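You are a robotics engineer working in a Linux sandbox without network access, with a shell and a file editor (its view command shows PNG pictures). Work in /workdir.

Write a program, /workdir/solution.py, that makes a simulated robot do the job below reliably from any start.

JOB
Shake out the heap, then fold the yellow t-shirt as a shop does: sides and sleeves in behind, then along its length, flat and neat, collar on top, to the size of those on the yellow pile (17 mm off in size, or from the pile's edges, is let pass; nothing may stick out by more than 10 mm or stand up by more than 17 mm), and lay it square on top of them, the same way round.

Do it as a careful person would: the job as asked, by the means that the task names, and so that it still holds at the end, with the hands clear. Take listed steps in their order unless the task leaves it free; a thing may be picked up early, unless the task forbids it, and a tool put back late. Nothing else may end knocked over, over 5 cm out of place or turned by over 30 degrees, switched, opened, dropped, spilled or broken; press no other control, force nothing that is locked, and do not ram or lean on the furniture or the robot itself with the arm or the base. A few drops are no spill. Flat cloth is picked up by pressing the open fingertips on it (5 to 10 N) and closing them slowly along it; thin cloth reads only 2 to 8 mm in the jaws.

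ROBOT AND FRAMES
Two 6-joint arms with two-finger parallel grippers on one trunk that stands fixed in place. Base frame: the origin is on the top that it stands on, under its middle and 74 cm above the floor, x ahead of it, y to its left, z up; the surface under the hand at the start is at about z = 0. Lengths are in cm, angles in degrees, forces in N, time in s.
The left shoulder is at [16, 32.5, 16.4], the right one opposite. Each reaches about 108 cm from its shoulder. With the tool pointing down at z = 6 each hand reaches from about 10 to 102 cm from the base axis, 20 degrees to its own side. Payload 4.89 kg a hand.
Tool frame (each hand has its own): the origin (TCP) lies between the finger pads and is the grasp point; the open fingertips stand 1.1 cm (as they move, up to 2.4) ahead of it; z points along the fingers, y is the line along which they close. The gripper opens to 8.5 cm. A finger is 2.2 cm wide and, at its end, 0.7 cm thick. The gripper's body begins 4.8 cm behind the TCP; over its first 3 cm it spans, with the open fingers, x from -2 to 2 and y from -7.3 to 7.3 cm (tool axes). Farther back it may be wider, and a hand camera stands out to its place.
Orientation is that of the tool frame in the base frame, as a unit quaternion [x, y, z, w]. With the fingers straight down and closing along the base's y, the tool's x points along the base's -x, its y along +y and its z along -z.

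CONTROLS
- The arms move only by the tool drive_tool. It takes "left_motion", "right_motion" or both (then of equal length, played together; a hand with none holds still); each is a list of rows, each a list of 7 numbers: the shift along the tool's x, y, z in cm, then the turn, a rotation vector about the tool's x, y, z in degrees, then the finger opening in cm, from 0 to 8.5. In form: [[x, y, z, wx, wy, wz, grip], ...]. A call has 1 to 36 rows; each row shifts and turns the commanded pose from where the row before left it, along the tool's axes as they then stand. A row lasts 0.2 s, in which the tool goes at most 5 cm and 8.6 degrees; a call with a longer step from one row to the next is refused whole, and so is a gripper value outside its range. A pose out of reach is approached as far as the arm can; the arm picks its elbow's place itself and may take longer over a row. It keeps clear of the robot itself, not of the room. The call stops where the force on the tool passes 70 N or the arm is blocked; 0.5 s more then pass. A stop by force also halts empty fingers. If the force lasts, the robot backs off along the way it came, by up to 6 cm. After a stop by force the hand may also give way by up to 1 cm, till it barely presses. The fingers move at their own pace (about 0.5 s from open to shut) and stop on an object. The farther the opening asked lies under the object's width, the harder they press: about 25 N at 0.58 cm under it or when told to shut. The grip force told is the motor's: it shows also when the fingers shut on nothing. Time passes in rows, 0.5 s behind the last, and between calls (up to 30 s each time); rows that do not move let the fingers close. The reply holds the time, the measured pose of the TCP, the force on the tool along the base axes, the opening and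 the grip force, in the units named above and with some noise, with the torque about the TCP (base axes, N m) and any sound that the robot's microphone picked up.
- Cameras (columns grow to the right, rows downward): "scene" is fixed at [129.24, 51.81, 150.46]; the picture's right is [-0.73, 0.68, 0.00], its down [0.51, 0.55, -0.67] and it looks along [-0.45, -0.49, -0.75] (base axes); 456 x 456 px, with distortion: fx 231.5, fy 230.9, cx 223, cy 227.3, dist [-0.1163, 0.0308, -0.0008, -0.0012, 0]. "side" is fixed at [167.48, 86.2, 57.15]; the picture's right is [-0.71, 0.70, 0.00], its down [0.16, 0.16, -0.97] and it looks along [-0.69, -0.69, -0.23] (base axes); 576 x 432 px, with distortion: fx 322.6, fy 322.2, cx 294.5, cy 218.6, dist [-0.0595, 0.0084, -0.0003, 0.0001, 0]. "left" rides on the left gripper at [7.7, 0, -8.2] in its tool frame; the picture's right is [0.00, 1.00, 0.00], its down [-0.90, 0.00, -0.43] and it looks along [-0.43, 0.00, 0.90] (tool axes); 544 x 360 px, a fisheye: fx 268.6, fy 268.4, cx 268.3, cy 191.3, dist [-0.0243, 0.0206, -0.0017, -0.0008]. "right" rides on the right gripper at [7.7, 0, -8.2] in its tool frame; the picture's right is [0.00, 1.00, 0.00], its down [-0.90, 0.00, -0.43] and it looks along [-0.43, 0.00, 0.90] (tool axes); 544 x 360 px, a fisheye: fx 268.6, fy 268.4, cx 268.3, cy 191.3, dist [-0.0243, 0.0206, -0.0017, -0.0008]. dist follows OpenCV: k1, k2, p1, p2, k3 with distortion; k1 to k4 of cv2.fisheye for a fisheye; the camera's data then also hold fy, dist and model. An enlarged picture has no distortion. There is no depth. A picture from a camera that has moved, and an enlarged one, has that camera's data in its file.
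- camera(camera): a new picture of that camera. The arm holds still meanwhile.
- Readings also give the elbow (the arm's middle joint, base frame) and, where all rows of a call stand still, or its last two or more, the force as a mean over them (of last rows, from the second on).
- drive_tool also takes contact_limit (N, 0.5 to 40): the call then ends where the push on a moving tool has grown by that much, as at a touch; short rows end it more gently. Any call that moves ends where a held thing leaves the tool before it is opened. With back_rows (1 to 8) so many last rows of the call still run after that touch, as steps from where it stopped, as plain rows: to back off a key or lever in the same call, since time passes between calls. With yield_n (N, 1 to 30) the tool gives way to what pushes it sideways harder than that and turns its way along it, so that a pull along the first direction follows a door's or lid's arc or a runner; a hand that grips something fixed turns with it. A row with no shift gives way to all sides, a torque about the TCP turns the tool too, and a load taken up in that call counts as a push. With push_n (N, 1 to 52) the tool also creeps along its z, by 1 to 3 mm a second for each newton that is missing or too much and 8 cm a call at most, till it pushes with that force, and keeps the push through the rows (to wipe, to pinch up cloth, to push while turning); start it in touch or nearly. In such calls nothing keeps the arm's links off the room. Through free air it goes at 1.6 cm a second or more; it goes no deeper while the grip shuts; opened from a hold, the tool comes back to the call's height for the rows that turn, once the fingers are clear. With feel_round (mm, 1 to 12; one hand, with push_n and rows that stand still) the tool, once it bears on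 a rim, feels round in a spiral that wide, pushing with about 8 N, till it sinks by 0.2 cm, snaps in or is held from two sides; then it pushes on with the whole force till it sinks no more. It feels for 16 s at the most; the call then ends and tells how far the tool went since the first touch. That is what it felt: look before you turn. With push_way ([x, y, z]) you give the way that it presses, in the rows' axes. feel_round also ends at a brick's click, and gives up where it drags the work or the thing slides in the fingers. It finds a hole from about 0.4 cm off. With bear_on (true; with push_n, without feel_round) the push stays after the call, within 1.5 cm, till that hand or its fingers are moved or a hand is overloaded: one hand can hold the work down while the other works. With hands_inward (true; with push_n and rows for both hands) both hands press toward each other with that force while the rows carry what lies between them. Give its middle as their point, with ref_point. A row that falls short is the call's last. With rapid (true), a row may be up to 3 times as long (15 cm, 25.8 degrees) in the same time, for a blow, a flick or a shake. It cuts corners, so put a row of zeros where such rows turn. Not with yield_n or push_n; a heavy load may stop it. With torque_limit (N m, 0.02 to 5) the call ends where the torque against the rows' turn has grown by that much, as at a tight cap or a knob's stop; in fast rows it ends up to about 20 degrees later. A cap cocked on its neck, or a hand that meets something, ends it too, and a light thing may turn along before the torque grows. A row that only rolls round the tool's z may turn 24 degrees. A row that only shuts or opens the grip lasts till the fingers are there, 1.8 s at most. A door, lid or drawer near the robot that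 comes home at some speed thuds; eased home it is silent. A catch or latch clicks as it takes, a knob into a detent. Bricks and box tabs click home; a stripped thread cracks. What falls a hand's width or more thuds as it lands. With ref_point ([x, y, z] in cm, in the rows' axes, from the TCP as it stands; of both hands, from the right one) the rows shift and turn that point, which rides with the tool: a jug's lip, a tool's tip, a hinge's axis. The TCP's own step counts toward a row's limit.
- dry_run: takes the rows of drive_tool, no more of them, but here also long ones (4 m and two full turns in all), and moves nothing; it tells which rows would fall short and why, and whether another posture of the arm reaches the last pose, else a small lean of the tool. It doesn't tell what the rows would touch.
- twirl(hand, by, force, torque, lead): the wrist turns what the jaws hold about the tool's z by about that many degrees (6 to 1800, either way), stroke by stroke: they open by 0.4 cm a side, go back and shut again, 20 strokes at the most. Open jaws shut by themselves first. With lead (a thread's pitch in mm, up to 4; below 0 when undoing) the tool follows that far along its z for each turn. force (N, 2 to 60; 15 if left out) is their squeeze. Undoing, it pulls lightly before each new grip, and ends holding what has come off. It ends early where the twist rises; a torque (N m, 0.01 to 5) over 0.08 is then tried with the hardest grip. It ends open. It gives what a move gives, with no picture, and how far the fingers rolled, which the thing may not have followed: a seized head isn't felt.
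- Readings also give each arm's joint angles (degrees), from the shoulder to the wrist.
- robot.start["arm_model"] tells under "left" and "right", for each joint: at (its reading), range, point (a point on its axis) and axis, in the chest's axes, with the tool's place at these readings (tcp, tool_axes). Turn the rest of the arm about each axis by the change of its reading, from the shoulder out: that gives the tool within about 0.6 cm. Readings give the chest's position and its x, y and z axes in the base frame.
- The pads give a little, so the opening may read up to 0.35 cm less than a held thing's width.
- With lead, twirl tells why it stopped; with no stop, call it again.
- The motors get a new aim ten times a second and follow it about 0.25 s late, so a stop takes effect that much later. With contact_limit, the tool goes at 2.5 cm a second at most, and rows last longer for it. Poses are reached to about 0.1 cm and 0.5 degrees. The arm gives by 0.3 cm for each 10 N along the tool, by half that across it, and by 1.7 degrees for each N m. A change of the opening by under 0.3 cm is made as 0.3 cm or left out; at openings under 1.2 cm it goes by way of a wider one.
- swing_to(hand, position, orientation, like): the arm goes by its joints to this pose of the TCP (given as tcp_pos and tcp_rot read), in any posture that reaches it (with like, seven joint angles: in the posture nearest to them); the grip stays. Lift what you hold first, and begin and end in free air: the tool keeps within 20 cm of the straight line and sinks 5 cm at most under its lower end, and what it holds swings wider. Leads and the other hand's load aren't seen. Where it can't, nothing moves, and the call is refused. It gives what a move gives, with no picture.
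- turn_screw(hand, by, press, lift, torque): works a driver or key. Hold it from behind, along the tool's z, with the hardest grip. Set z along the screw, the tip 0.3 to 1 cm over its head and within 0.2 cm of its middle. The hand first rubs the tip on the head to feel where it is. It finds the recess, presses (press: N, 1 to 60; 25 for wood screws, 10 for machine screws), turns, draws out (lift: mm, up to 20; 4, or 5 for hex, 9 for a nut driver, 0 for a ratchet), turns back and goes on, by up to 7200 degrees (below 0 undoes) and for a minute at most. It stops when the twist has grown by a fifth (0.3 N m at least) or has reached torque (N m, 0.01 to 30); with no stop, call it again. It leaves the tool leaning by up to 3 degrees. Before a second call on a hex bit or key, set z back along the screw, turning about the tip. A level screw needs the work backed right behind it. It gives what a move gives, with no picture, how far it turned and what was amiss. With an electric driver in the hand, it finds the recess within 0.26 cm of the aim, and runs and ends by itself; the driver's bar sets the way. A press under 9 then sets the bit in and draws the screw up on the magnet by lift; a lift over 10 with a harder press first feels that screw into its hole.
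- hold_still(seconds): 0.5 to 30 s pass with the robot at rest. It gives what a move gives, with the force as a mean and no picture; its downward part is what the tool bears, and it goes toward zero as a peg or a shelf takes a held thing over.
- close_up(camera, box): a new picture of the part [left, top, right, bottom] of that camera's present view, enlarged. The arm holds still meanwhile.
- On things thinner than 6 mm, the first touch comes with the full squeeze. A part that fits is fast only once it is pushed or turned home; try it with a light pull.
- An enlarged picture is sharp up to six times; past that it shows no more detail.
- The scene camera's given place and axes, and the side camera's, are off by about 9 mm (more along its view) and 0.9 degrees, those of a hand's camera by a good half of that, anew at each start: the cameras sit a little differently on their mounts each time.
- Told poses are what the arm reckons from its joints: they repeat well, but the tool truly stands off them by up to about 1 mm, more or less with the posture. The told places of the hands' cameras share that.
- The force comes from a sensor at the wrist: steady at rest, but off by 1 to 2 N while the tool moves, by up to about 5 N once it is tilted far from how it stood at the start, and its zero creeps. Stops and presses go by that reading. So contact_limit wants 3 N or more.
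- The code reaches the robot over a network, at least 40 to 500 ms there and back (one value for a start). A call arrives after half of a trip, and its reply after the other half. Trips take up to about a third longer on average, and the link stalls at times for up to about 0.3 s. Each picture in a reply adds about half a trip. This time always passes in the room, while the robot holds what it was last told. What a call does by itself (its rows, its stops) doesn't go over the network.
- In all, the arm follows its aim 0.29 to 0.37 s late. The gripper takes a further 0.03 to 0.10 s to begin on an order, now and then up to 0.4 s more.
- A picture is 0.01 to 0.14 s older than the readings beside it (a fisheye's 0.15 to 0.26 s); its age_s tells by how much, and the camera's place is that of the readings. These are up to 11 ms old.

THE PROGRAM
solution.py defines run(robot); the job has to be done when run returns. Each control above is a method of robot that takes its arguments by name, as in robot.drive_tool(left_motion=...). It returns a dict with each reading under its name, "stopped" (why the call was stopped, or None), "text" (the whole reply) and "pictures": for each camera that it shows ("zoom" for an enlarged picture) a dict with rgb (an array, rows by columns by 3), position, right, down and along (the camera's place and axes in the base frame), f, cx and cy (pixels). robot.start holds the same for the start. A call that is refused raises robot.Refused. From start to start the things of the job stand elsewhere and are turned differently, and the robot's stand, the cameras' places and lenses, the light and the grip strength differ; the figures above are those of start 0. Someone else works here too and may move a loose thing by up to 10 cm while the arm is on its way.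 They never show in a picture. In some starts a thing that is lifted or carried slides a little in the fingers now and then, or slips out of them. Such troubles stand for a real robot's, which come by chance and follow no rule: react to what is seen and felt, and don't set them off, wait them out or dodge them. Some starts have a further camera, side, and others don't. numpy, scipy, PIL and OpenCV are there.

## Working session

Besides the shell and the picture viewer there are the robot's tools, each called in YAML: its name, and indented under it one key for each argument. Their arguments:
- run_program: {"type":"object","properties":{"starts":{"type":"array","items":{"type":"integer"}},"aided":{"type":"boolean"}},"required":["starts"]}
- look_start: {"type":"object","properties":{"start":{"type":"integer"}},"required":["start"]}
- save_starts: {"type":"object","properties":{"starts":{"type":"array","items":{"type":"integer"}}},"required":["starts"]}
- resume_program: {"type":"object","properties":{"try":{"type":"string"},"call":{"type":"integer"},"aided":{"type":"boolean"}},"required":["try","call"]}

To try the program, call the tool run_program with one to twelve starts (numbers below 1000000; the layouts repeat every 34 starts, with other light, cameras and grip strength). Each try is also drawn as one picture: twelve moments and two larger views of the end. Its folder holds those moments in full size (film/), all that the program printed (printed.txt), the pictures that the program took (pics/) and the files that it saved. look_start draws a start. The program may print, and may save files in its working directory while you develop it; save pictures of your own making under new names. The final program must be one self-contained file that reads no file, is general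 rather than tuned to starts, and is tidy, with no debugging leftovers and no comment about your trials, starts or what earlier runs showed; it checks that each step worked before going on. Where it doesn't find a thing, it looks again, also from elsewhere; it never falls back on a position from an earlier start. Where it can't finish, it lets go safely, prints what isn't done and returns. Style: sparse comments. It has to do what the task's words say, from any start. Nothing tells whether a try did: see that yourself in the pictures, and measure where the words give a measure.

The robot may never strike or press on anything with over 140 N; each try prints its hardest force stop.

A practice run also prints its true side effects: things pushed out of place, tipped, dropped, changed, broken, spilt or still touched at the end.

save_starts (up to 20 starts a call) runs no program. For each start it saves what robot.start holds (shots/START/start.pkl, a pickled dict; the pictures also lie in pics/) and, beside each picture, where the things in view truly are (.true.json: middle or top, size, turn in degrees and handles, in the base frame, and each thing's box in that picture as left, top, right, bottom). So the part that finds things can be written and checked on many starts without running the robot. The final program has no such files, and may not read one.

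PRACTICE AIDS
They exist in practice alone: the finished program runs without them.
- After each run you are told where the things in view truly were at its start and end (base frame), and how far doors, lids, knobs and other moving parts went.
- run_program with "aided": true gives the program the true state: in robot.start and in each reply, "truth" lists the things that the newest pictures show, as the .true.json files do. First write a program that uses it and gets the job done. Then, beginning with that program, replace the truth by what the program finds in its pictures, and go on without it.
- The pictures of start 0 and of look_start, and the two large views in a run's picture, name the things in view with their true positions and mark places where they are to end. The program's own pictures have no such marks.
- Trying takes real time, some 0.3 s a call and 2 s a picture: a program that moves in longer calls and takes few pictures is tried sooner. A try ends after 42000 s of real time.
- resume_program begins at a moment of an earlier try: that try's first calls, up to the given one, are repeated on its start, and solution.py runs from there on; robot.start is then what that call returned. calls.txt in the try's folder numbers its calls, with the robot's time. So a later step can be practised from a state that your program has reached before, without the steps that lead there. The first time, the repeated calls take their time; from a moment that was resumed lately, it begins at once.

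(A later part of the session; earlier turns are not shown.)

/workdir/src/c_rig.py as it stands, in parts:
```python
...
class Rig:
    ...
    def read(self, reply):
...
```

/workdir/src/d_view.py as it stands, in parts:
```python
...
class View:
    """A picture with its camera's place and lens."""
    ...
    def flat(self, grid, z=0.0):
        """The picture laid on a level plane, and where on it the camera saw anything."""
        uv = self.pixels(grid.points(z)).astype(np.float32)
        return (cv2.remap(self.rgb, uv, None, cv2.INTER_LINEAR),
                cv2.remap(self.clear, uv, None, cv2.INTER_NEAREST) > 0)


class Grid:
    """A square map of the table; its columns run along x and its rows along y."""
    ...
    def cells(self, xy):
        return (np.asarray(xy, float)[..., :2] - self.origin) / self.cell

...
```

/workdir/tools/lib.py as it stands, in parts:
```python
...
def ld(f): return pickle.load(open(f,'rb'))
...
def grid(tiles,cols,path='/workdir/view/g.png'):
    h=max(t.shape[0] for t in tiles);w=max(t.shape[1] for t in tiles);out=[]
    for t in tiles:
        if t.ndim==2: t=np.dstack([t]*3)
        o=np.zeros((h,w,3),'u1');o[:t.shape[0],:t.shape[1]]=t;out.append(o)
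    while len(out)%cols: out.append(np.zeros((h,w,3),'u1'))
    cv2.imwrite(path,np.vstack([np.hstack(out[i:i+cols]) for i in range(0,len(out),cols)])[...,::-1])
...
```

```bash
cd /workdir; cat src/c_rig.py src/d_view.py src/dev.py; cat tools/build.sh tools/lib.py tools/fake.py
```

```text
# ---------------------------------------------------------------- motion

class Trouble(Exception):
    """A step did not work."""


def pose(xy, z, yaw, grip, lean=(0.0, 0.0)):
    """A hand's state: place, yaw, lean along x and y, finger opening."""
    return np.array([xy[0], xy[1], z, yaw, lean[0], lean[1], grip], float)


def changed(state, shift=(0.0, 0.0), z=None, grip=None):
    state = state.copy()
    state[:len(shift)] += shift
    if z is not None:
        state[2] = z
    if grip is not None:
        state[6] = grip
    return state


def rotations(states):
    flat = states.reshape(-1, 7)
    lean = Rotation.from_rotvec(np.stack([-flat[:, 5], flat[:, 4], 0 * flat[:, 0]], -1), degrees=True)
    turn = Rotation.from_euler("z", flat[:, 3], degrees=True)
    return ((lean * turn).as_matrix() * [-1.0, 1.0, -1.0]).reshape(states.shape[:-1] + (3, 3))


def densify(keys, step=4.6, turn=8.0):
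    """Key states (n, 2, 7) of both hands, the first where they stand, to one state a row."""
    steps = np.broadcast_to(step, len(keys) - 1)
    rows = []
    for a, b, length in zip(keys, keys[1:], steps):
        d = b - a
        count = max(np.linalg.norm(d[:, :3], axis=1).max() / length, np.linalg.norm(d[:, 3:6], axis=1).max() / turn, 1)
        count = math.ceil(count - 1e-6)
        rows += [a + d * (k + 1) / count for k in range(count)]
    return np.array(rows)


class Rig:
    """Both arms, driven by states in the base frame."""

    def __init__(self, robot):
        self.robot = robot
        self.arms = [Arm(robot.start, hand) for hand in HANDS]
        self.random = np.random.default_rng(0)
        self.state = np.zeros((2, 7))
        self.state[:, 6] = [8.5 if robot.start[hand + "_width"] > 1.5 else 0.0 for hand in HANDS]
        self.read(robot.start)

    def read(self, reply):
        self.reply = reply
        for i, hand in enumerate(HANDS):
            rot = Rotation.from_quat(reply[hand + "_tcp_rot"]).as_matrix()
            lean = unit(-rot[:2, 2]) * math.degrees(math.acos(min(1.0, -rot[2, 2])))
            yaw = bearing(-(tool(0, lean) @ tool(0).T).T[:2] @ rot[:, 0])
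            joints = reply[hand + "_joint angles"]
            near = self.arms[i].side * (joints[0] - joints[6])
            give = 0.03 * max(0.0, reply[hand + "_wrist_force"][2] - 2.0)
            place = np.array(reply[hand + "_tcp_pos"]) - give * UP
            self.state[i, :6] = [*place, near + wrap(yaw - near), *lean]
        return reply

    def width(self, i):
        return self.reply[HANDS[i] + "_width"]

    def force(self, i):
        return np.array(self.reply[HANDS[i] + "_wrist_force"])

    def unwound(self, i, state):
        """The same state, with the yaw that lies within the wrist's range."""
        joints = self.arms[i].solve(state[:3], rotations(state))[0]
        near = self.arms[i].side * (joints[0] - joints[5])
        return np.array([*state[:3], near + wrap(state[3] - near), *state[4:]])

    def room(self, states):
        """The least clearance at each pair of states (..., 2, 7)."""
        solved = [arm.solve(states[..., i, :3], rotations(states[..., i, :])) for i, arm in enumerate(self.arms)]
        return np.minimum(np.minimum(solved[0][2], solved[1][2]), arms_gap(solved[0][1], solved[1][1]))

    def play(self, rows, **options):
        """Sends the states (n, 2, 7) as rows; returns why the robot stopped, or None."""
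        states = np.concatenate([self.state[None], rows])
        rots = rotations(states)
        motion = {}
        for i, hand in enumerate(HANDS):
            if np.ptp(states[:, i], axis=0).max() > 1e-6:
                before = rots[:-1, i].transpose(0, 2, 1)
                shifts = np.einsum("nij,nj->ni", before, np.diff(states[:, i, :3], axis=0))
                turns = Rotation.from_matrix(before @ rots[1:, i]).as_rotvec(degrees=True)
                motion[hand + "_motion"] = np.hstack([shifts, turns, np.clip(states[1:, i, 6:], 0, 8.5)])
        for first in range(0, len(rows) if motion else 0, 36):
            self.read(self.robot.drive_tool(**{k: m[first:first + 36].tolist() for k, m in motion.items()}, **options))
            self.state[:, 6] = rows[first:first + 36][-1, :, 6]
            if self.reply["stopped"]:
                return self.reply["stopped"]
        return None

    def follow(self, keys, step=4.6, turn=8.0, **options):
        return self.play(densify(np.concatenate([self.state[None], keys]), step, turn), **options)

    def route(self, goal, floor=17.0):
        """Key states that take the hands to the goal, clear of the robot and above what lies on the table."""
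        begin, end = self.state.copy(), goal.copy()
        moving = np.abs(goal - self.state)[:, :6].max(1) > 1.0
        for states in (begin, end):
            states[moving, 2] = np.maximum(states[moving, 2], floor)
        need = min(1.5, self.room(np.array([self.state, begin, end, goal])).min() - 0.5)
        middles = [[], [np.array([end[0], begin[1]])], [np.array([begin[0], end[1]])]]
        for attempt in range(240):
            if attempt >= len(middles):
                count = 1 + (attempt > 30) + (attempt > 120)
                vias = np.array([begin + (end - begin) * (k + 1) / (count + 1) for k in range(count)])
                for i in np.flatnonzero(moving):
                    for via in vias[:, i]:
                        base = self.arms[i].base[:2]
                        way = heading(bearing(via[:2] - base) + self.random.uniform(-30, 30))
                        via[:3] = at(base + way * self.random.uniform(25, 45), self.random.uniform(25, 50))
                middles.append(list(vias))
            keys = np.array([self.state, begin, *middles[attempt], end, goal])
            if self.room(densify(keys)).min() >= need:
                return keys[1:][np.abs(np.diff(keys, axis=0)).max((1, 2)) > 1e-6]
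        raise Trouble("no free way for the arms")

    def travel(self, left=None, right=None, floor=17.0):
        goal = np.array([self.state[i] if s is None else self.unwound(i, s) for i, s in enumerate((left, right))])
        keys = self.route(goal, floor)
        if len(keys) and (self.follow(keys) or np.abs(self.state - goal)[:, :3].max() > 2.5):
            raise Trouble("an arm did not get through")


# ---------------------------------------------------------------- pictures

class View:
    """A picture with its camera's place and lens."""

    def __init__(self, picture, blockers=()):
        self.rgb = np.ascontiguousarray(picture["rgb"])
        self.place = np.array(picture["position"], float)
        self.axes = np.array([picture[k] for k in ("right", "down", "along")], float)
        self.focal = np.array([picture["f"], picture.get("fy", picture["f"])])
        self.centre = np.array([picture["cx"], picture["cy"]])
        self.fisheye = picture["dist"] if picture.get("model") == "fisheye" else None
        self.clear = np.ones(self.rgb.shape[:2], np.uint8)

    def _bend(self, angle):
        return angle * (1 + sum(k * angle ** (2 * n + 2) for n, k in enumerate(self.fisheye)))

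    def pixels(self, points):
        local = (np.asarray(points, float) - self.place) @ self.axes.T
        off = np.maximum(np.hypot(local[..., 0], local[..., 1]), 1e-9)
        angle = np.minimum(np.arctan2(off, local[..., 2]), 1.45)
        scale = (np.tan(angle) if self.fisheye is None else self._bend(angle)) / off
        return self.centre + self.focal * local[..., :2] * scale[..., None]

    def rays(self, pixels):
        flat = (np.asarray(pixels, float) - self.centre) / self.focal
        off = np.maximum(np.linalg.norm(flat, axis=-1), 1e-9)
        if self.fisheye is None:
            angle = np.arctan(off)
        else:
            angles = np.linspace(0, 1.45, 300)
            angle = np.interp(off, self._bend(angles), angles)
        return np.concatenate([flat * (np.sin(angle) / off)[..., None], np.cos(angle)[..., None]], -1) @ self.axes

    def on_plane(self, pixels, z=0.0):
        rays = self.rays(pixels)
        return self.place[:2] + rays[..., :2] * ((self.place[2] - z) / np.maximum(-rays[..., 2:], 1e-3))

    def flat(self, grid, z=0.0):
        """The picture laid on a level plane, and where on it the camera saw anything."""
        uv = self.pixels(grid.points(z)).astype(np.float32)
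        return (cv2.remap(self.rgb, uv, None, cv2.INTER_LINEAR),
                cv2.remap(self.clear, uv, None, cv2.INTER_NEAREST) > 0)


class Grid:
    """A square map of the table; its columns run along x and its rows along y."""

    def __init__(self, centre, half, cell):
        self.origin, self.cell, self.size = np.asarray(centre, float)[:2] - half, cell, int(round(2 * half / cell))

    def points(self, z=0.0):
        ticks = np.arange(self.size) * self.cell
        x, y = np.meshgrid(self.origin[0] + ticks, self.origin[1] + ticks)
        return np.stack([x, y, np.full_like(x, z)], -1)

    def xy(self, cells):
        return self.origin + np.asarray(cells, float) * self.cell

    def cells(self, xy):
        return (np.asarray(xy, float)[..., :2] - self.origin) / self.cell

    def sample(self, image, xy):
        cells = self.cells(xy)
        return ndimage.map_coordinates(image, [cells[..., 1], cells[..., 0]], order=1, mode="nearest")

    def fill(self, polygon):
        mask = np.zeros((self.size, self.size), np.uint8)
        return cv2.fillPoly(mask, [np.round(self.cells(polygon) * 16).astype(np.int32)], 1, shift=4) > 0


import pickle, time
T0 = time.time()
COUNT = [0]
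def keep(name, obj):
    COUNT[0] += 1
    with open("k%03d_%s.pkl" % (COUNT[0], name), "wb") as f: pickle.dump(obj, f)
def log(*a):
    with open("log.txt", "a") as f: print(*a, file=f)
def say(rig, tag):
    L = rig.reply
    log(tag, "t=%.1f real=%.0f" % (L["clock"], time.time() - T0), *[f"{h[0]}:{L[h+'_tcp_pos']} F{L[h+'_wrist_force']} w{L[h+'_width']}" for h in HANDS], L["stopped"] or "")
def tee(rep):
    for t in rep.get("truth", []):
        if t["name"] == "yellow t-shirt": return t
def snap(rig, cam, name, centre=None, radius=30):
    robot = rig.robot
    if centre is None:
        rep = robot.camera(camera=cam); pic = rep["pictures"][cam]
    else:
        if cam in HANDS:
            i = HANDS.index(cam); R = rotations(rig.state[i]); p0 = CAMS[cam]
            v = View(dict(p0, position=rig.state[i, :3] + R @ [7.7, 0, -8.2], right=R[:, 1], down=R @ [-.902, 0, -.431], along=R @ [-.431, 0, .902]))
        else: v = View(CAMS[cam])
        u = v.pixels(centre); r = v.focal[0] * math.atan(radius / dist(centre, v.place)); h, w = v.rgb.shape[:2]
        rep = robot.close_up(camera=cam, box=[int(max(0, u[0] - r)), int(max(0, u[1] - r)), int(min(w, u[0] + r)), int(min(h, u[1] + r))]); pic = rep["pictures"]["zoom"]
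    keep(name, dict(pic=pic, state=rig.state.copy(), truth=rep.get("truth"), cam=cam))
    t = tee(rep)
    if t: log("   ", name, t["own_corners"], t["neck"], t["lies_open"], t["top_z"])
    return rep
CAMS = {}
KEYS = {(41, 59, 28, 39, 5, 34): 0, (40, 49, 28, 39, 5, 32): 1, (56, 3, 30, 51, -50, 27): 2, (52, 58, 37, 39, 2, 32): 3, (41, 60, 29, 39, 4, 30): 4, (40, 45, 36, 39, 2, 36): 5, (41, 52, 34, 47, 1, 29): 6, (44, 55, 31, 46, 9, 31): 7, (40, 46, 36, 39, 5, 35): 8, (54, 14, 33, 59, -49, 34): 9, (42, 55, 35, 39, 4, 34): 10, (56, 7, 29, 47, -46, 31): 11, (41, 54, 29, 47, 2, 30): 12, (39, 54, 32, 56, 2, 31): 13, (60, 2, 30, 54, -47, 35): 14, (54, 57, 26, 47, 8, 36): 15, (47, 1, 27, 45, -34, 37): 16, (46, 11, 37, 58, -37, 35): 17, (45, 61, 30, 38, 7, 37): 18, (55, 10, 28, 48, -36, 35): 19, (44, 56, 30, 39, 5, 33): 20, (55, 11, 27, 56, -36, 34): 21, (44, 60, 27, 39, 3, 36): 22, (37, 55, 27, 39, 2, 35): 23, (45, 52, 28, 39, 3, 36): 24, (55, 10, 32, 60, -51, 34): 25, (42, 58, 34, 47, 3, 32): 26, (46, 62, 29, 47, 1, 27): 27, (42, 60, 31, 46, 9, 30): 28, (56, 6, 37, 55, -33, 35): 29, (44, 51, 28, 39, 5, 37): 30, (47, 63, 29, 39, 3, 35): 31, (52, 56, 35, 39, 0, 36): 32, (39, 52, 32, 47, 9, 32): 33}
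def which(robot):
    k = np.array(robot.start['left_tcp_pos'] + robot.start['right_tcp_pos'])
    return min(KEYS.items(), key=lambda e: dist(e[0], k))[1]
#!/bin/bash
cd /workdir; cat $(ls src/[a-y]_*.py) src/dev.py "$@" > solution.py
import glob,pickle,re,sys,os,json
for _f in sorted(glob.glob('/workdir/src/[a-c]_*.py')+glob.glob('/workdir/src/[e-y]_*.py')+glob.glob('/workdir/src/d_*.py')): exec(compile(open(_f).read(),_f,'exec'))
def ld(f): return pickle.load(open(f,'rb'))
np.set_printoptions(linewidth=200,suppress=True,precision=2)
def grid(tiles,cols,path='/workdir/view/g.png'):
    h=max(t.shape[0] for t in tiles);w=max(t.shape[1] for t in tiles);out=[]
    for t in tiles:
        if t.ndim==2: t=np.dstack([t]*3)
        o=np.zeros((h,w,3),'u1');o[:t.shape[0],:t.shape[1]]=t;out.append(o)
    while len(out)%cols: out.append(np.zeros((h,w,3),'u1'))
    cv2.imwrite(path,np.vstack([np.hstack(out[i:i+cols]) for i in range(0,len(out),cols)])[...,::-1])
def label(t,s,y=14,c=(255,0,0)):
    t=np.ascontiguousarray(t); cv2.putText(t,str(s),(3,y),0,0.5,c,1,cv2.LINE_AA); return t
import pickle,numpy as np,sys,os
from scipy.spatial.transform import Rotation
class Fake:
    Refused=RuntimeError
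    def __init__(s,i,g):
        s.start=pickle.load(open(f'/workdir/shots/{i}/start.pkl','rb')); s.cur={k:v for k,v in s.start.items()}; s.g=g
        import json
        s.start['truth']=json.load(open(f'/workdir/shots/{i}/pics/000_scene.true.json'))['things']
        s.arms={h:g['Arm'](s.start,h) for h in('left','right')}; s.calls=0
    def drive_tool(s,**kw):
        s.cur=dict(s.cur); n=0; s.calls+=1
        for h in('left','right'):
            rows=kw.get(h+'_motion')
            if not rows: continue
            n=len(rows); assert n<=36
            p=np.array(s.cur[h+'_tcp_pos'],float);R=Rotation.from_quat(s.cur[h+'_tcp_rot']).as_matrix(); k=3 if kw.get('rapid') else 1
            for r in rows:
                assert np.linalg.norm(r[:3])<=5*k and np.linalg.norm(r[3:6])<=8.6*k and 0<=r[6]<=8.5,r
                p=p+R@np.array(r[:3]);R=R@Rotation.from_rotvec(r[3:6],degrees=True).as_matrix()
            j=s.arms[h].solve(p,R)[0]
            s.cur.update({h+'_tcp_pos':list(np.round(p,2).tolist()),h+'_tcp_rot':list(Rotation.from_matrix(R).as_quat()),h+'_width':max(0.4,rows[-1][6]),h+'_joint angles':[j[0],j[1],0,*j[2:]]})
        s.cur['clock']+=n*.2+.7
        return s.cur
    def hold_still(s,seconds): s.cur=dict(s.cur); s.cur['clock']+=seconds; return s.cur
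    def dry_run(s,**kw): return {'text':''}
    def camera(s,camera): return {'pictures':s.start['pictures'],'truth':s.start['truth']}
    def close_up(s,camera,box): return {'pictures':{'zoom':s.start['pictures'][camera]},'truth':s.start['truth']}
if __name__=='__main__':
    g={}; exec(open('/workdir/solution.py').read(),g); os.makedirs('/tmp/fk',exist_ok=True); os.chdir('/tmp/fk')
    for i in sys.argv[1:]: print('== start',i); g['run'](Fake(int(i),g))
```

```bash
cd /workdir; cat exp/e5.py; for s in 9 21 29; do echo == $s; cat runs/007_start$s/log.txt | cut -c1-260 | tail -32; done
```

```text
def tip(w): return 1.1+math.sqrt(32.66-(w/2-0.6)**2)-4.398
def run(robot):
    CAMS.update(robot.start['pictures'])
    rig=Rig(robot); s=which(robot)
    order=[2,9,11,14,16,17,19,21,25,29]; v=order.index(s)
    sh=tee(robot.start); oc=np.array(sh['own_corners'])[:,:2]; c=np.array(sh['centre'])[:2]
    far=c[0]+31; mid=-6.0
    def pinch(A,B,w=3.5,lean=15,force=True,z0=0.9):
        u=unit(A-B); yaw=bearing(u)
        mk=lambda z,g:np.array([pose(A+u*2.3*math.sin(math.radians(lean)),z,yaw-180,g,u*lean),pose(B-u*2.3*math.sin(math.radians(lean)),z,yaw,g,-u*lean)])
        up=mk(14,w); rig.travel(*up,floor=14); say(rig,'above')
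        up=np.array([rig.unwound(i,up[i]) for i in (0,1)])
        def Z(z,g): o=up.copy(); o[:,2]=z; o[:,6]=g; return o
        if force:
            rig.follow([Z(tip(w)+z0,w)]); say(rig,'near')
            st=rig.state.copy(); rows=[]
            for k,g in enumerate([w,w,w,w*.75,w*.5,w*.25,0,0]):
                r=st.copy(); r[:,6]=g; r[:,2]+=0.002*k; rows.append(r)
            rig.play(np.array(rows),push_n=7)
        else:
            z=tip(w)+0.15
            rig.follow([Z(z+1.5,w),Z(z,w),Z(z,w),Z(z+.06,w*.75),Z(z+.12,w*.5),Z(z+.18,w*.25),Z(z+.24,0),Z(z+.3,0)])
        say(rig,'pinched')
    def pair(x,z,gap,lean=15,g=0):
        return np.array([pose((x,mid+gap/2),z,-90,g,(0,lean)),pose((x,mid-gap/2),z,90,g,(0,-lean))])
    def stretch(x,z,gap,most):
        rig.follow([pair(x,z,most)],contact_limit=4); say(rig,'stretch')
        return dist(rig.state[0,:2],rig.state[1,:2])
    def shake(x,z,gap):
        a,b=pair(x,z,gap),pair(x,z-10,gap)
        rig.follow([b,b,a,a,b,b,a],step=14,turn=24,rapid=True); say(rig,'shake')
    def lay(kind,gap,hang,sign):
        end=(far-6-hang) if sign<0 else far-8
        X=lambda d:end-sign*d
        if kind==0:
            rig.follow([pair(X(hang+6),hang+5,gap),pair(X(hang-2),hang-3,gap),pair(X(8),6,gap),pair(X(0),3.2,gap)],step=[4.6,3,3,3])
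        elif kind==1:
            rig.follow([pair(X(10),hang+8,gap)])
            rig.follow([pair(X(hang+6),hang+6,gap),pair(X(hang-2),hang-12,gap),pair(X(10),6,gap),pair(X(0),3.2,gap)],step=[14.5,14.5,14.5,4],turn=24,rapid=True)
        elif kind==2:
            rig.follow([pair(X(hang+8),hang+5,gap),pair(X(hang+2),hang-6,gap),pair(X(18),5,gap),pair(X(0),3.2,gap)],step=[4.6,4.6,4.6,4.6])
        say(rig,'laid')
        rig.follow([pair(end,3.2,gap,g=4),pair(end,3.25,gap,g=4),pair(end,8,gap+4,g=4)])
    def look(name):
        rig.travel(pose((far-20,mid),50,0,8.5,(10,0)),pose((45,-42),35,60,8.5)); say(rig,'view')
        rep=snap(rig,'left',name+'_wide'); snap(rig,'left',name,np.array([far-25,mid,0]),30)
        return tee(rep)
    A,B=sorted([oc[2],oc[3]],key=lambda p:-p[1])
    pinch(A+unit(c-A)*1.0,B+unit(c-B)*1.0,w=3.0,force=v%2==0)
    up=rig.state.copy(); up[:,2]=12
    rig.follow([up,pair(42,42,26)]); say(rig,'lifted')
    gap=stretch(42,42,26,48)-1.0
    shake(42,42,gap)
    snap(rig,'side','hang1',np.array([42,mid,28.]),32); snap(rig,'left','hang1l')
    lay(v%3,gap,35,-1)
    t=look('lay1')
    if t['lies_open']<0.15: return
    oc=np.array(t['own_corners'])[:,:2]; neck=np.array(t['neck'])[:2]; c=np.array(t['centre'])[:2]
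    if v<5: P=[p+unit(c-p)*2.0 for p in oc[:2]]
    else: P=[neck+0.6*(p-neck) for p in oc[2:]]; P=[p+unit(oc[:2].mean(0)-neck)*0.5 for p in P]
    A,B=sorted(P,key=lambda p:-p[1])
    pinch(A,B,w=4.0,force=v%2==1)
    g0=dist(A,B)-1
    up=rig.state.copy(); up[:,2]=8
    rig.follow([up,pair(42,46,g0)]); say(rig,'lifted')
    gap=stretch(42,46,g0,40)-0.7
    if v%2: shake(42,46,gap)
    snap(rig,'side','hang2',np.array([42,mid,28.]),32)
    lay((v+1)%3,gap,40,1 if v in (0,1,2,5,6) else -1)
    look('lay2')
== 9
above t=4.1 real=11 l:[39.57, -2.71, 14.0] F[0.0, 0.1, 0.0] w3.0 r:[49.55, -19.52, 13.95] F[0.7, -0.4, -0.3] w2.97 
pinched t=8.0 real=201 l:[39.59, -2.81, 2.95] F[-0.6, -0.2, 4.4] w0.39 r:[49.54, -19.48, 2.96] F[0.1, 0.5, 3.7] w0.28 
lifted t=11.0 real=487 l:[42.13, 6.87, 41.97] F[0.5, -0.4, -0.4] w0.36 r:[42.04, -19.1, 41.94] F[0.2, 0.0, -0.8] w0.28 
stretch t=15.9 real=881 l:[42.03, 15.51, 41.96] F[0.3, -4.0, -0.1] w0.36 r:[41.95, -27.7, 42.0] F[0.1, 3.6, -0.2] w0.28 stopped in row 3 (right hand): the force on the tool changed by as much as was asked; the commanded pose now lies on the row's line, as far 
shake t=18.3 real=1024 l:[41.94, 15.23, 42.11] F[0.4, -2.2, -0.8] w0.36 r:[41.99, -27.1, 41.99] F[0.1, 1.8, -0.7] w0.28 
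    hang1 [[40.0, 10.9, 12.8], [39.9, -18.0, 13.0], [42.0, -27.8, 39.0], [42.0, 15.7, 39.3]] [42.0, -3.9, 29.6] 0.14 41.3
    hang1l [[40.1, 10.9, 12.8], [39.9, -18.0, 13.0], [42.0, -27.8, 39.0], [42.0, 15.7, 39.3]] [42.0, -3.9, 29.6] 0.14 41.3
laid t=23.7 real=1242 l:[34.88, 15.04, 3.32] F[1.5, -2.1, 3.4] w0.36 r:[34.9, -27.13, 3.23] F[0.5, 1.8, 0.3] w0.28 
view t=29.7 real=1306 l:[54.48, -4.6, 48.1] F[0.2, 0.2, -0.4] w8.48 r:[45.06, -41.89, 35.02] F[0.0, 0.2, -0.2] w8.51 
    lay1_wide [[61.0, 11.6, 1.2], [59.5, -17.0, 0.9], [35.3, -25.5, 0.1], [36.4, 15.7, 1.5]] [45.2, -4.1, 0.6] 0.62 3.1
    lay1 [[61.0, 11.6, 1.2], [59.5, -17.0, 0.9], [35.3, -25.5, 0.1], [36.4, 15.7, 1.5]] [45.2, -4.1, 0.6] 0.62 3.1
above t=34.5 real=1320 l:[59.39, 10.92, 13.95] F[-0.3, -0.2, 0.2] w4.0 r:[57.98, -16.25, 14.0] F[0.0, -0.3, -0.3] w4.03 
near t=36.0 real=1328 l:[59.47, 10.92, 3.17] F[0.1, -0.3, 0.2] w4.0 r:[57.85, -16.35, 3.17] F[0.2, 1.1, -0.4] w4.03 
pinched t=40.2 real=1424 l:[59.47, 10.77, 2.72] F[-1.4, 0.1, 7.3] w0.28 r:[57.91, -16.13, 2.81] F[0.7, 0.7, 6.5] w0.31 
lifted t=43.7 real=1506 l:[41.95, 6.72, 45.93] F[0.6, -0.1, -0.5] w0.28 r:[42.13, -18.46, 45.87] F[0.8, 0.2, -0.6] w0.28 
stretch t=46.1 real=1547 l:[42.04, 9.14, 45.92] F[0.2, -3.2, -0.4] w0.28 r:[42.1, -20.94, 45.91] F[0.2, 3.0, -0.5] w0.28 stopped in row 1 (left hand): the force on the tool changed by as much as was asked; the commanded pose now lies on the row's line, as far 
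shake t=48.5 real=1592 l:[41.94, 8.72, 46.05] F[0.2, -2.2, -0.6] w0.28 r:[42.0, -20.64, 46.04] F[0.6, 1.4, -0.7] w0.28 
    hang2 [[42.0, 9.5, 44.8], [42.0, -21.3, 43.9], [43.8, -24.6, 11.8], [39.3, 12.3, 12.7]] [41.9, -8.6, 5.0] 0.11 46.3
laid t=54.3 real=1700 l:[67.82, 8.44, 3.27] F[-0.1, -1.9, 0.2] w0.28 r:[67.67, -20.77, 3.24] F[-0.4, 1.1, 0.5] w0.31 
== 21
above t=4.0 real=12 l:[39.43, -2.46, 13.93] F[0.3, -0.2, 0.2] w3.04 r:[49.49, -19.28, 14.0] F[-0.3, 0.2, -0.4] w2.99 
pinched t=12.6 real=563 l:[39.48, -2.6, 2.98] F[0.2, 0.1, 4.8] w0.32 r:[49.52, -19.3, 2.96] F[0.0, 0.0, 3.3] w0.64 
lifted t=15.5 real=703 l:[41.78, 7.04, 41.98] F[0.4, -0.5, -0.8] w0.32 r:[41.95, -18.89, 41.92] F[-0.9, 0.5, -1.0] w0.35 
stretch t=20.3 real=937 l:[42.0, 15.64, 41.96] F[-0.1, -4.2, -0.8] w0.32 r:[41.96, -27.68, 41.99] F[-0.6, 4.1, -0.9] w0.35 stopped in row 3 (right hand): the force on the tool changed by as much as was asked; the commanded pose now lies on the row's line, as f
shake t=22.6 real=1074 l:[41.96, 15.2, 41.98] F[-0.2, -2.3, -0.7] w0.32 r:[42.04, -27.18, 42.02] F[-0.5, 2.3, -1.2] w0.35 
    hang1 [[44.4, -22.5, 12.9], [43.8, 6.5, 13.3], [42.0, 15.7, 39.8], [41.5, -26.7, 36.9]] [42.4, -7.9, 29.7] 0.13 41.4
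    hang1l [[44.2, -22.5, 12.9], [43.9, 6.6, 13.3], [42.0, 15.7, 39.8], [41.4, -26.7, 36.9]] [42.3, -7.9, 29.6] 0.13 41.4
laid t=27.6 real=1257 l:[34.24, 15.23, 3.27] F[0.1, -2.0, -0.6] w0.32 r:[34.15, -26.99, 3.36] F[0.2, 2.6, 0.8] w0.35 
view t=33.1 real=1308 l:[54.06, -4.92, 48.09] F[0.0, 0.4, -0.7] w8.53 r:[45.08, -42.06, 34.96] F[-0.3, 0.4, -0.6] w8.53 
    lay1_wide [[53.3, -21.1, 2.5], [53.0, 5.9, 2.4], [32.8, 12.5, 0.7], [37.8, -27.1, 0.5]] [43.8, -9.4, 0.2] 0.59 3.2
    lay1 [[53.3, -21.1, 2.5], [53.0, 5.9, 2.4], [32.8, 12.5, 0.7], [37.8, -27.1, 0.5]] [43.8, -9.4, 0.2] 0.59 3.2
above t=37.3 real=1321 l:[37.5, 4.46, 14.01] F[0.4, -0.2, 0.3] w4.03 r:[40.86, -20.56, 13.96] F[-0.3, 0.1, -0.4] w4.03 
near t=38.9 real=1332 l:[37.63, 4.35, 3.12] F[0.5, 0.0, -0.1] w4.03 r:[40.71, -20.54, 3.14] F[-0.4, 0.5, -0.1] w4.03 
pinched t=42.4 real=1435 l:[37.69, 4.22, 2.88] F[-1.0, -1.4, 7.5] w0.49 r:[40.69, -20.43, 2.92] F[-1.8, 0.0, 6.4] w0.67 
lifted t=45.7 real=1536 l:[41.94, 5.25, 45.92] F[0.5, 0.0, -0.6] w0.49 r:[41.99, -17.53, 45.94] F[-0.8, 0.5, -1.2] w0.67 
stretch t=48.0 real=1598 l:[41.98, 7.83, 45.94] F[0.0, -3.2, -0.6] w0.49 r:[42.04, -20.12, 45.86] F[-0.8, 3.1, -0.6] w0.67 stopped in row 1 (right hand): the force on the tool changed by as much as was asked; the commanded pose now lies on the row's line, as f
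shake t=50.3 real=1659 l:[41.98, 7.61, 45.97] F[0.2, -1.1, -0.7] w0.49 r:[41.95, -19.58, 45.99] F[-0.7, 1.6, -1.0] w0.67 
    hang2 [[44.2, -22.8, 24.3], [43.3, 5.7, 24.3], [38.2, 12.2, 37.8], [41.4, -25.5, 39.9]] [43.5, -8.2, 40.9] 0.14 45.5
laid t=53.4 real=1735 l:[75.3, 7.55, 44.92] F[0.1, -1.5, -0.4] w0.49 r:[77.27, -19.76, 44.75] F[-0.9, 2.3, -1.0] w0.67 
view t=61.9 real=1816 l:[53.85, -5.19, 48.02] F[-0.2, 0.6, -0.4] w8.53 r:[45.02, -42.01, 35.03] F[0.1, 0.4, -0.3] w8.53 
    lay2_wide [[74.0, -24.8, -70.0], [78.5, -16.1, -70.4], [93.7, -19.6, -73.0], [89.5, -40.7, -73.7]] [75.1, -27.1, -71.6] 0.33 -66.3
    lay2 [[74.0, -24.8, -70.0], [78.5, -16.1, -70.4], [93.7, -19.6, -73.0], [89.5, -40.7, -73.7]] [75.1, -27.1, -71.6] 0.33 -66.3
== 29
above t=3.9 real=11 l:[39.58, -2.66, 13.98] F[-0.1, 0.4, 0.9] w3.04 r:[49.59, -19.46, 13.95] F[-1.4, -0.8, 0.5] w3.04 
pinched t=12.2 real=515 l:[39.61, -2.77, 2.92] F[-1.1, 0.6, 5.0] w0.68 r:[49.68, -19.5, 2.96] F[-0.3, -1.2, 4.2] w0.31 
lifted t=14.8 real=644 l:[42.02, 7.17, 41.95] F[-0.3, 0.3, 0.2] w0.4 r:[41.92, -19.1, 41.98] F[-1.1, -0.2, -0.3] w0.31 
stretch t=19.2 real=816 l:[42.03, 15.55, 41.98] F[0.0, -2.9, 0.2] w0.4 r:[41.96, -27.46, 41.95] F[-1.0, 2.8, -0.3] w0.31 stopped in row 3 (left hand): the force on the tool changed by as much as was asked; the commanded pose now lies on the row's line, as far 
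shake t=21.3 real=903 l:[42.03, 15.01, 42.11] F[0.3, -1.4, 0.2] w0.4 r:[42.0, -27.04, 42.03] F[-1.9, 1.6, -0.9] w0.31 
    hang1 [[39.6, 10.7, 12.9], [40.0, -18.3, 13.0], [42.0, -27.3, 40.0], [42.4, 15.0, 37.2]] [41.8, -4.0, 29.5] 0.13 41.1
    hang1l [[39.4, 10.6, 12.9], [40.1, -18.3, 13.0], [42.0, -27.3, 40.0], [42.4, 15.0, 37.2]] [42.2, -4.0, 29.4] 0.13 41.1
laid t=27.9 real=1132 l:[34.74, 15.02, 3.28] F[1.4, -1.6, 4.1] w0.4 r:[34.98, -26.91, 3.18] F[-0.3, 1.7, 1.5] w0.31 
view t=33.2 real=1183 l:[54.61, -4.67, 47.95] F[0.2, 0.6, 0.4] w8.53 r:[44.99, -41.89, 35.06] F[0.3, -0.1, -0.7] w8.53 
    lay1_wide [[60.1, 10.8, 0.2], [60.7, -19.0, 0.2], [35.0, -26.1, 1.2], [37.9, 14.2, 1.5]] [45.1, -4.4, 0.6] 0.63 3.2
    lay1 [[60.1, 10.8, 0.2], [60.7, -19.0, 0.2], [35.0, -26.1, 1.2], [37.9, 14.2, 1.5]] [45.1, -4.4, 0.6] 0.63 3.2
above t=36.7 real=1195 l:[41.21, 7.44, 14.08] F[0.0, 0.2, 0.9] w3.97 r:[39.5, -17.98, 13.96] F[-1.3, -1.0, 0.5] w4.03 
near t=38.1 real=1206 l:[41.34, 7.33, 3.11] F[-0.6, 0.2, 1.8] w4.0 r:[39.5, -18.0, 3.19] F[-1.2, -0.1, 0.7] w4.03 
pinched t=41.8 real=1317 l:[41.31, 7.19, 2.96] F[-0.9, -0.2, 7.9] w0.37 r:[39.51, -17.89, 2.87] F[-1.3, -0.3, 6.3] w0.4 
lifted t=44.7 real=1393 l:[42.15, 5.51, 45.9] F[-0.2, 0.2, 0.4] w0.37 r:[41.8, -17.52, 45.92] F[-1.2, -0.4, -0.4] w0.4 
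stretch t=46.9 real=1445 l:[42.04, 8.28, 45.98] F[-0.1, -2.9, 0.8] w0.37 r:[41.9, -20.35, 45.92] F[-1.6, 2.6, -0.3] w0.4 stopped in row 1 (right hand): the force on the tool changed by as much as was asked; the commanded pose now lies on the row's line, as far
shake t=49.0 real=1495 l:[41.96, 8.04, 46.0] F[-0.4, -2.0, 0.8] w0.37 r:[41.97, -19.96, 46.0] F[-1.5, 1.4, -0.7] w0.4 
    hang2 [[42.3, -2.1, 11.9], [45.9, -22.1, 24.0], [42.7, -25.0, 36.9], [44.4, 12.1, 38.0]] [44.8, -4.4, 43.0] 0.18 46.4
laid t=52.0 real=1563 l:[74.65, 8.15, 46.0] F[-0.2, -1.5, 1.0] w0.37 r:[75.86, -19.81, 45.97] F[-1.8, 1.2, -0.5] w0.4 
view t=60.2 real=1636 l:[54.3, -5.19, 47.85] F[0.1, -0.1, 0.9] w8.53 r:[45.08, -41.93, 35.04] F[-0.2, 0.2, 0.0] w8.53 
    lay2_wide [[78.0, 2.4, -70.4], [88.7, -12.7, -73.8], [92.2, -8.0, -73.1], [86.7, 12.0, -72.0]] [77.9, 2.2, -73.4] 0.28 -67.1
    lay2 [[78.0, 2.4, -70.4], [88.7, -12.7, -73.8], [92.2, -8.0, -73.1], [86.7, 12.0, -72.0]] [77.9, 2.2, -73.4] 0.28 -67.1
```

```bash
cd /workdir; cat runs/007_start2/log.txt | cut -c1-220 | tail -8; ls runs/007_start2; cat runs/007_start2/calls.txt | cut -c1-150; cat > /tmp/a.py <<'E'
exec(open('/workdir/tools/lib.py').read())
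f=glob.glob('/workdir/runs/007_start2/k*_lay2.pkl')[0]
d=ld(f); print([t for t in d['truth'] if 'yellow' in t['name']])
v=View(d['pic']); t=[t for t in d['truth'] if t['name']=='yellow t-shirt'][0]
g=Grid(t['centre'],30,0.075); im,ok=v.flat(g,0.5)
for k in range(-30,31,5):
    p=int((k+30)/0.075); im[p%800,::4]=0; im[::4,p%800]=0
for p in t['own_corners']+[t['neck']]:
    cv2.circle(im,tuple(int(x) for x in g.cells(p)),4,(255,0,0),-1)
grid([im[::-1]],1)
E
python3 /tmp/a.py
```

```text
pinched t=40.8 real=1213 l:[48.99, 8.46, 2.8] F[-0.8, 0.2, 1.6] w0.36 r:[52.03, -18.89, 2.77] F[-0.3, 0.8, 2.8] w0.29 
lifted t=44.0 real=1286 l:[41.8, 6.61, 45.9] F[-0.2, -0.7, -0.1] w0.36 r:[41.71, -18.74, 45.93] F[-0.5, 0.9, -0.4] w0.29 
stretch t=46.4 real=1335 l:[41.91, 9.37, 45.97] F[0.4, -4.2, 0.2] w0.36 r:[41.89, -21.45, 45.97] F[-0.8, 4.3, -0.8] w0.29 stopped in row 2 (right hand): the force on the tool changed by as much as was asked; the commande
    hang2 [[42.0, 11.2, 43.1], [41.9, -21.7, 43.6], [44.3, -20.7, 10.7], [43.5, 14.3, 14.8]] [41.6, -3.5, 5.6] 0.11 45.4
laid t=51.4 real=1442 l:[57.96, 9.14, 3.36] F[-1.1, -3.7, -0.5] w0.36 r:[57.69, -21.16, 3.3] F[-1.0, 3.0, 0.4] w0.29 
view t=57.0 real=1476 l:[45.56, -6.16, 49.96] F[-0.1, 1.3, -0.5] w8.51 r:[45.07, -41.98, 35.08] F[0.5, 0.2, 0.0] w8.51 
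    lay2_wide [[58.5, 10.5, 0.2], [59.3, -20.3, 0.7], [26.9, -27.2, 0.5], [30.0, 19.5, 1.5]] [19.9, -2.9, 0.3] 0.93 2.4
    lay2 [[58.5, 10.5, 0.2], [59.3, -20.3, 0.7], [26.9, -27.2, 0.5], [30.0, 19.5, 1.5]] [19.9, -2.9, 0.3] 0.93 2.4
calls.txt
film
film.png
k001_hang1.pkl
k002_hang1l.pkl
k003_lay1_wide.pkl
k004_lay1.pkl
k005_hang2.pkl
k006_lay2_wide.pkl
k007_lay2.pkl
log.txt
pics
printed.txt
solution.py
1 4.2 s drive_tool
2 5.7 s drive_tool
3 8.9 s drive_tool
4 12.1 s drive_tool
5 17.0 s drive_tool
6 19.3 s drive_tool
7 19.7 s close_up
8 20.2 s camera
9 26.4 s drive_tool
10 28.1 s drive_tool
11 32.0 s drive_tool
12 32.4 s camera
13 32.8 s close_up
14 36.3 s drive_tool
15 40.8 s drive_tool
16 44.0 s drive_tool
17 46.4 s drive_tool
18 46.7 s close_up
19 48.2 s drive_tool
20 51.4 s drive_tool
21 53.1 s drive_tool
22 57.0 s drive_tool
23 57.4 s camera
24 57.9 s close_up
[{'name': 'yellow t-shirt', 'centre': [39.3, -3.6, 0.4], 'corners': [[60.0, -20.2, 1.3], [59.3, 11.3, 1.6], [29.7, 20.5, 1.2], [26.9, -27.2, 0.5]], 'top_z': 2.4, 'own_corners': [[58.5, 10.5, 0.2], [59.3, -20.3, 0.7], [26.9, -27.2, 0.5], [30.0, 19.5, 1.5]], 'lies_open': 0.93, 'neck': [19.9, -2.9, 0.3]}, {'name': 'folded yellow t-shirt', 'centre': [33.4, -47.1, 3.9], 'size': [18.9, 22.9, 2.1], 'yaw': -90.0, 'tilt': 0, 'foot_top_z': [2.9, 5.0]}, {'name': 'folded yellow t-shirt', 'centre': [33.6, -47.7, 1.8], 'size': [18.9, 22.9, 2.1], 'yaw': -91.0, 'tilt': 0, 'foot_top_z': [0.6, 3.0]}]
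```

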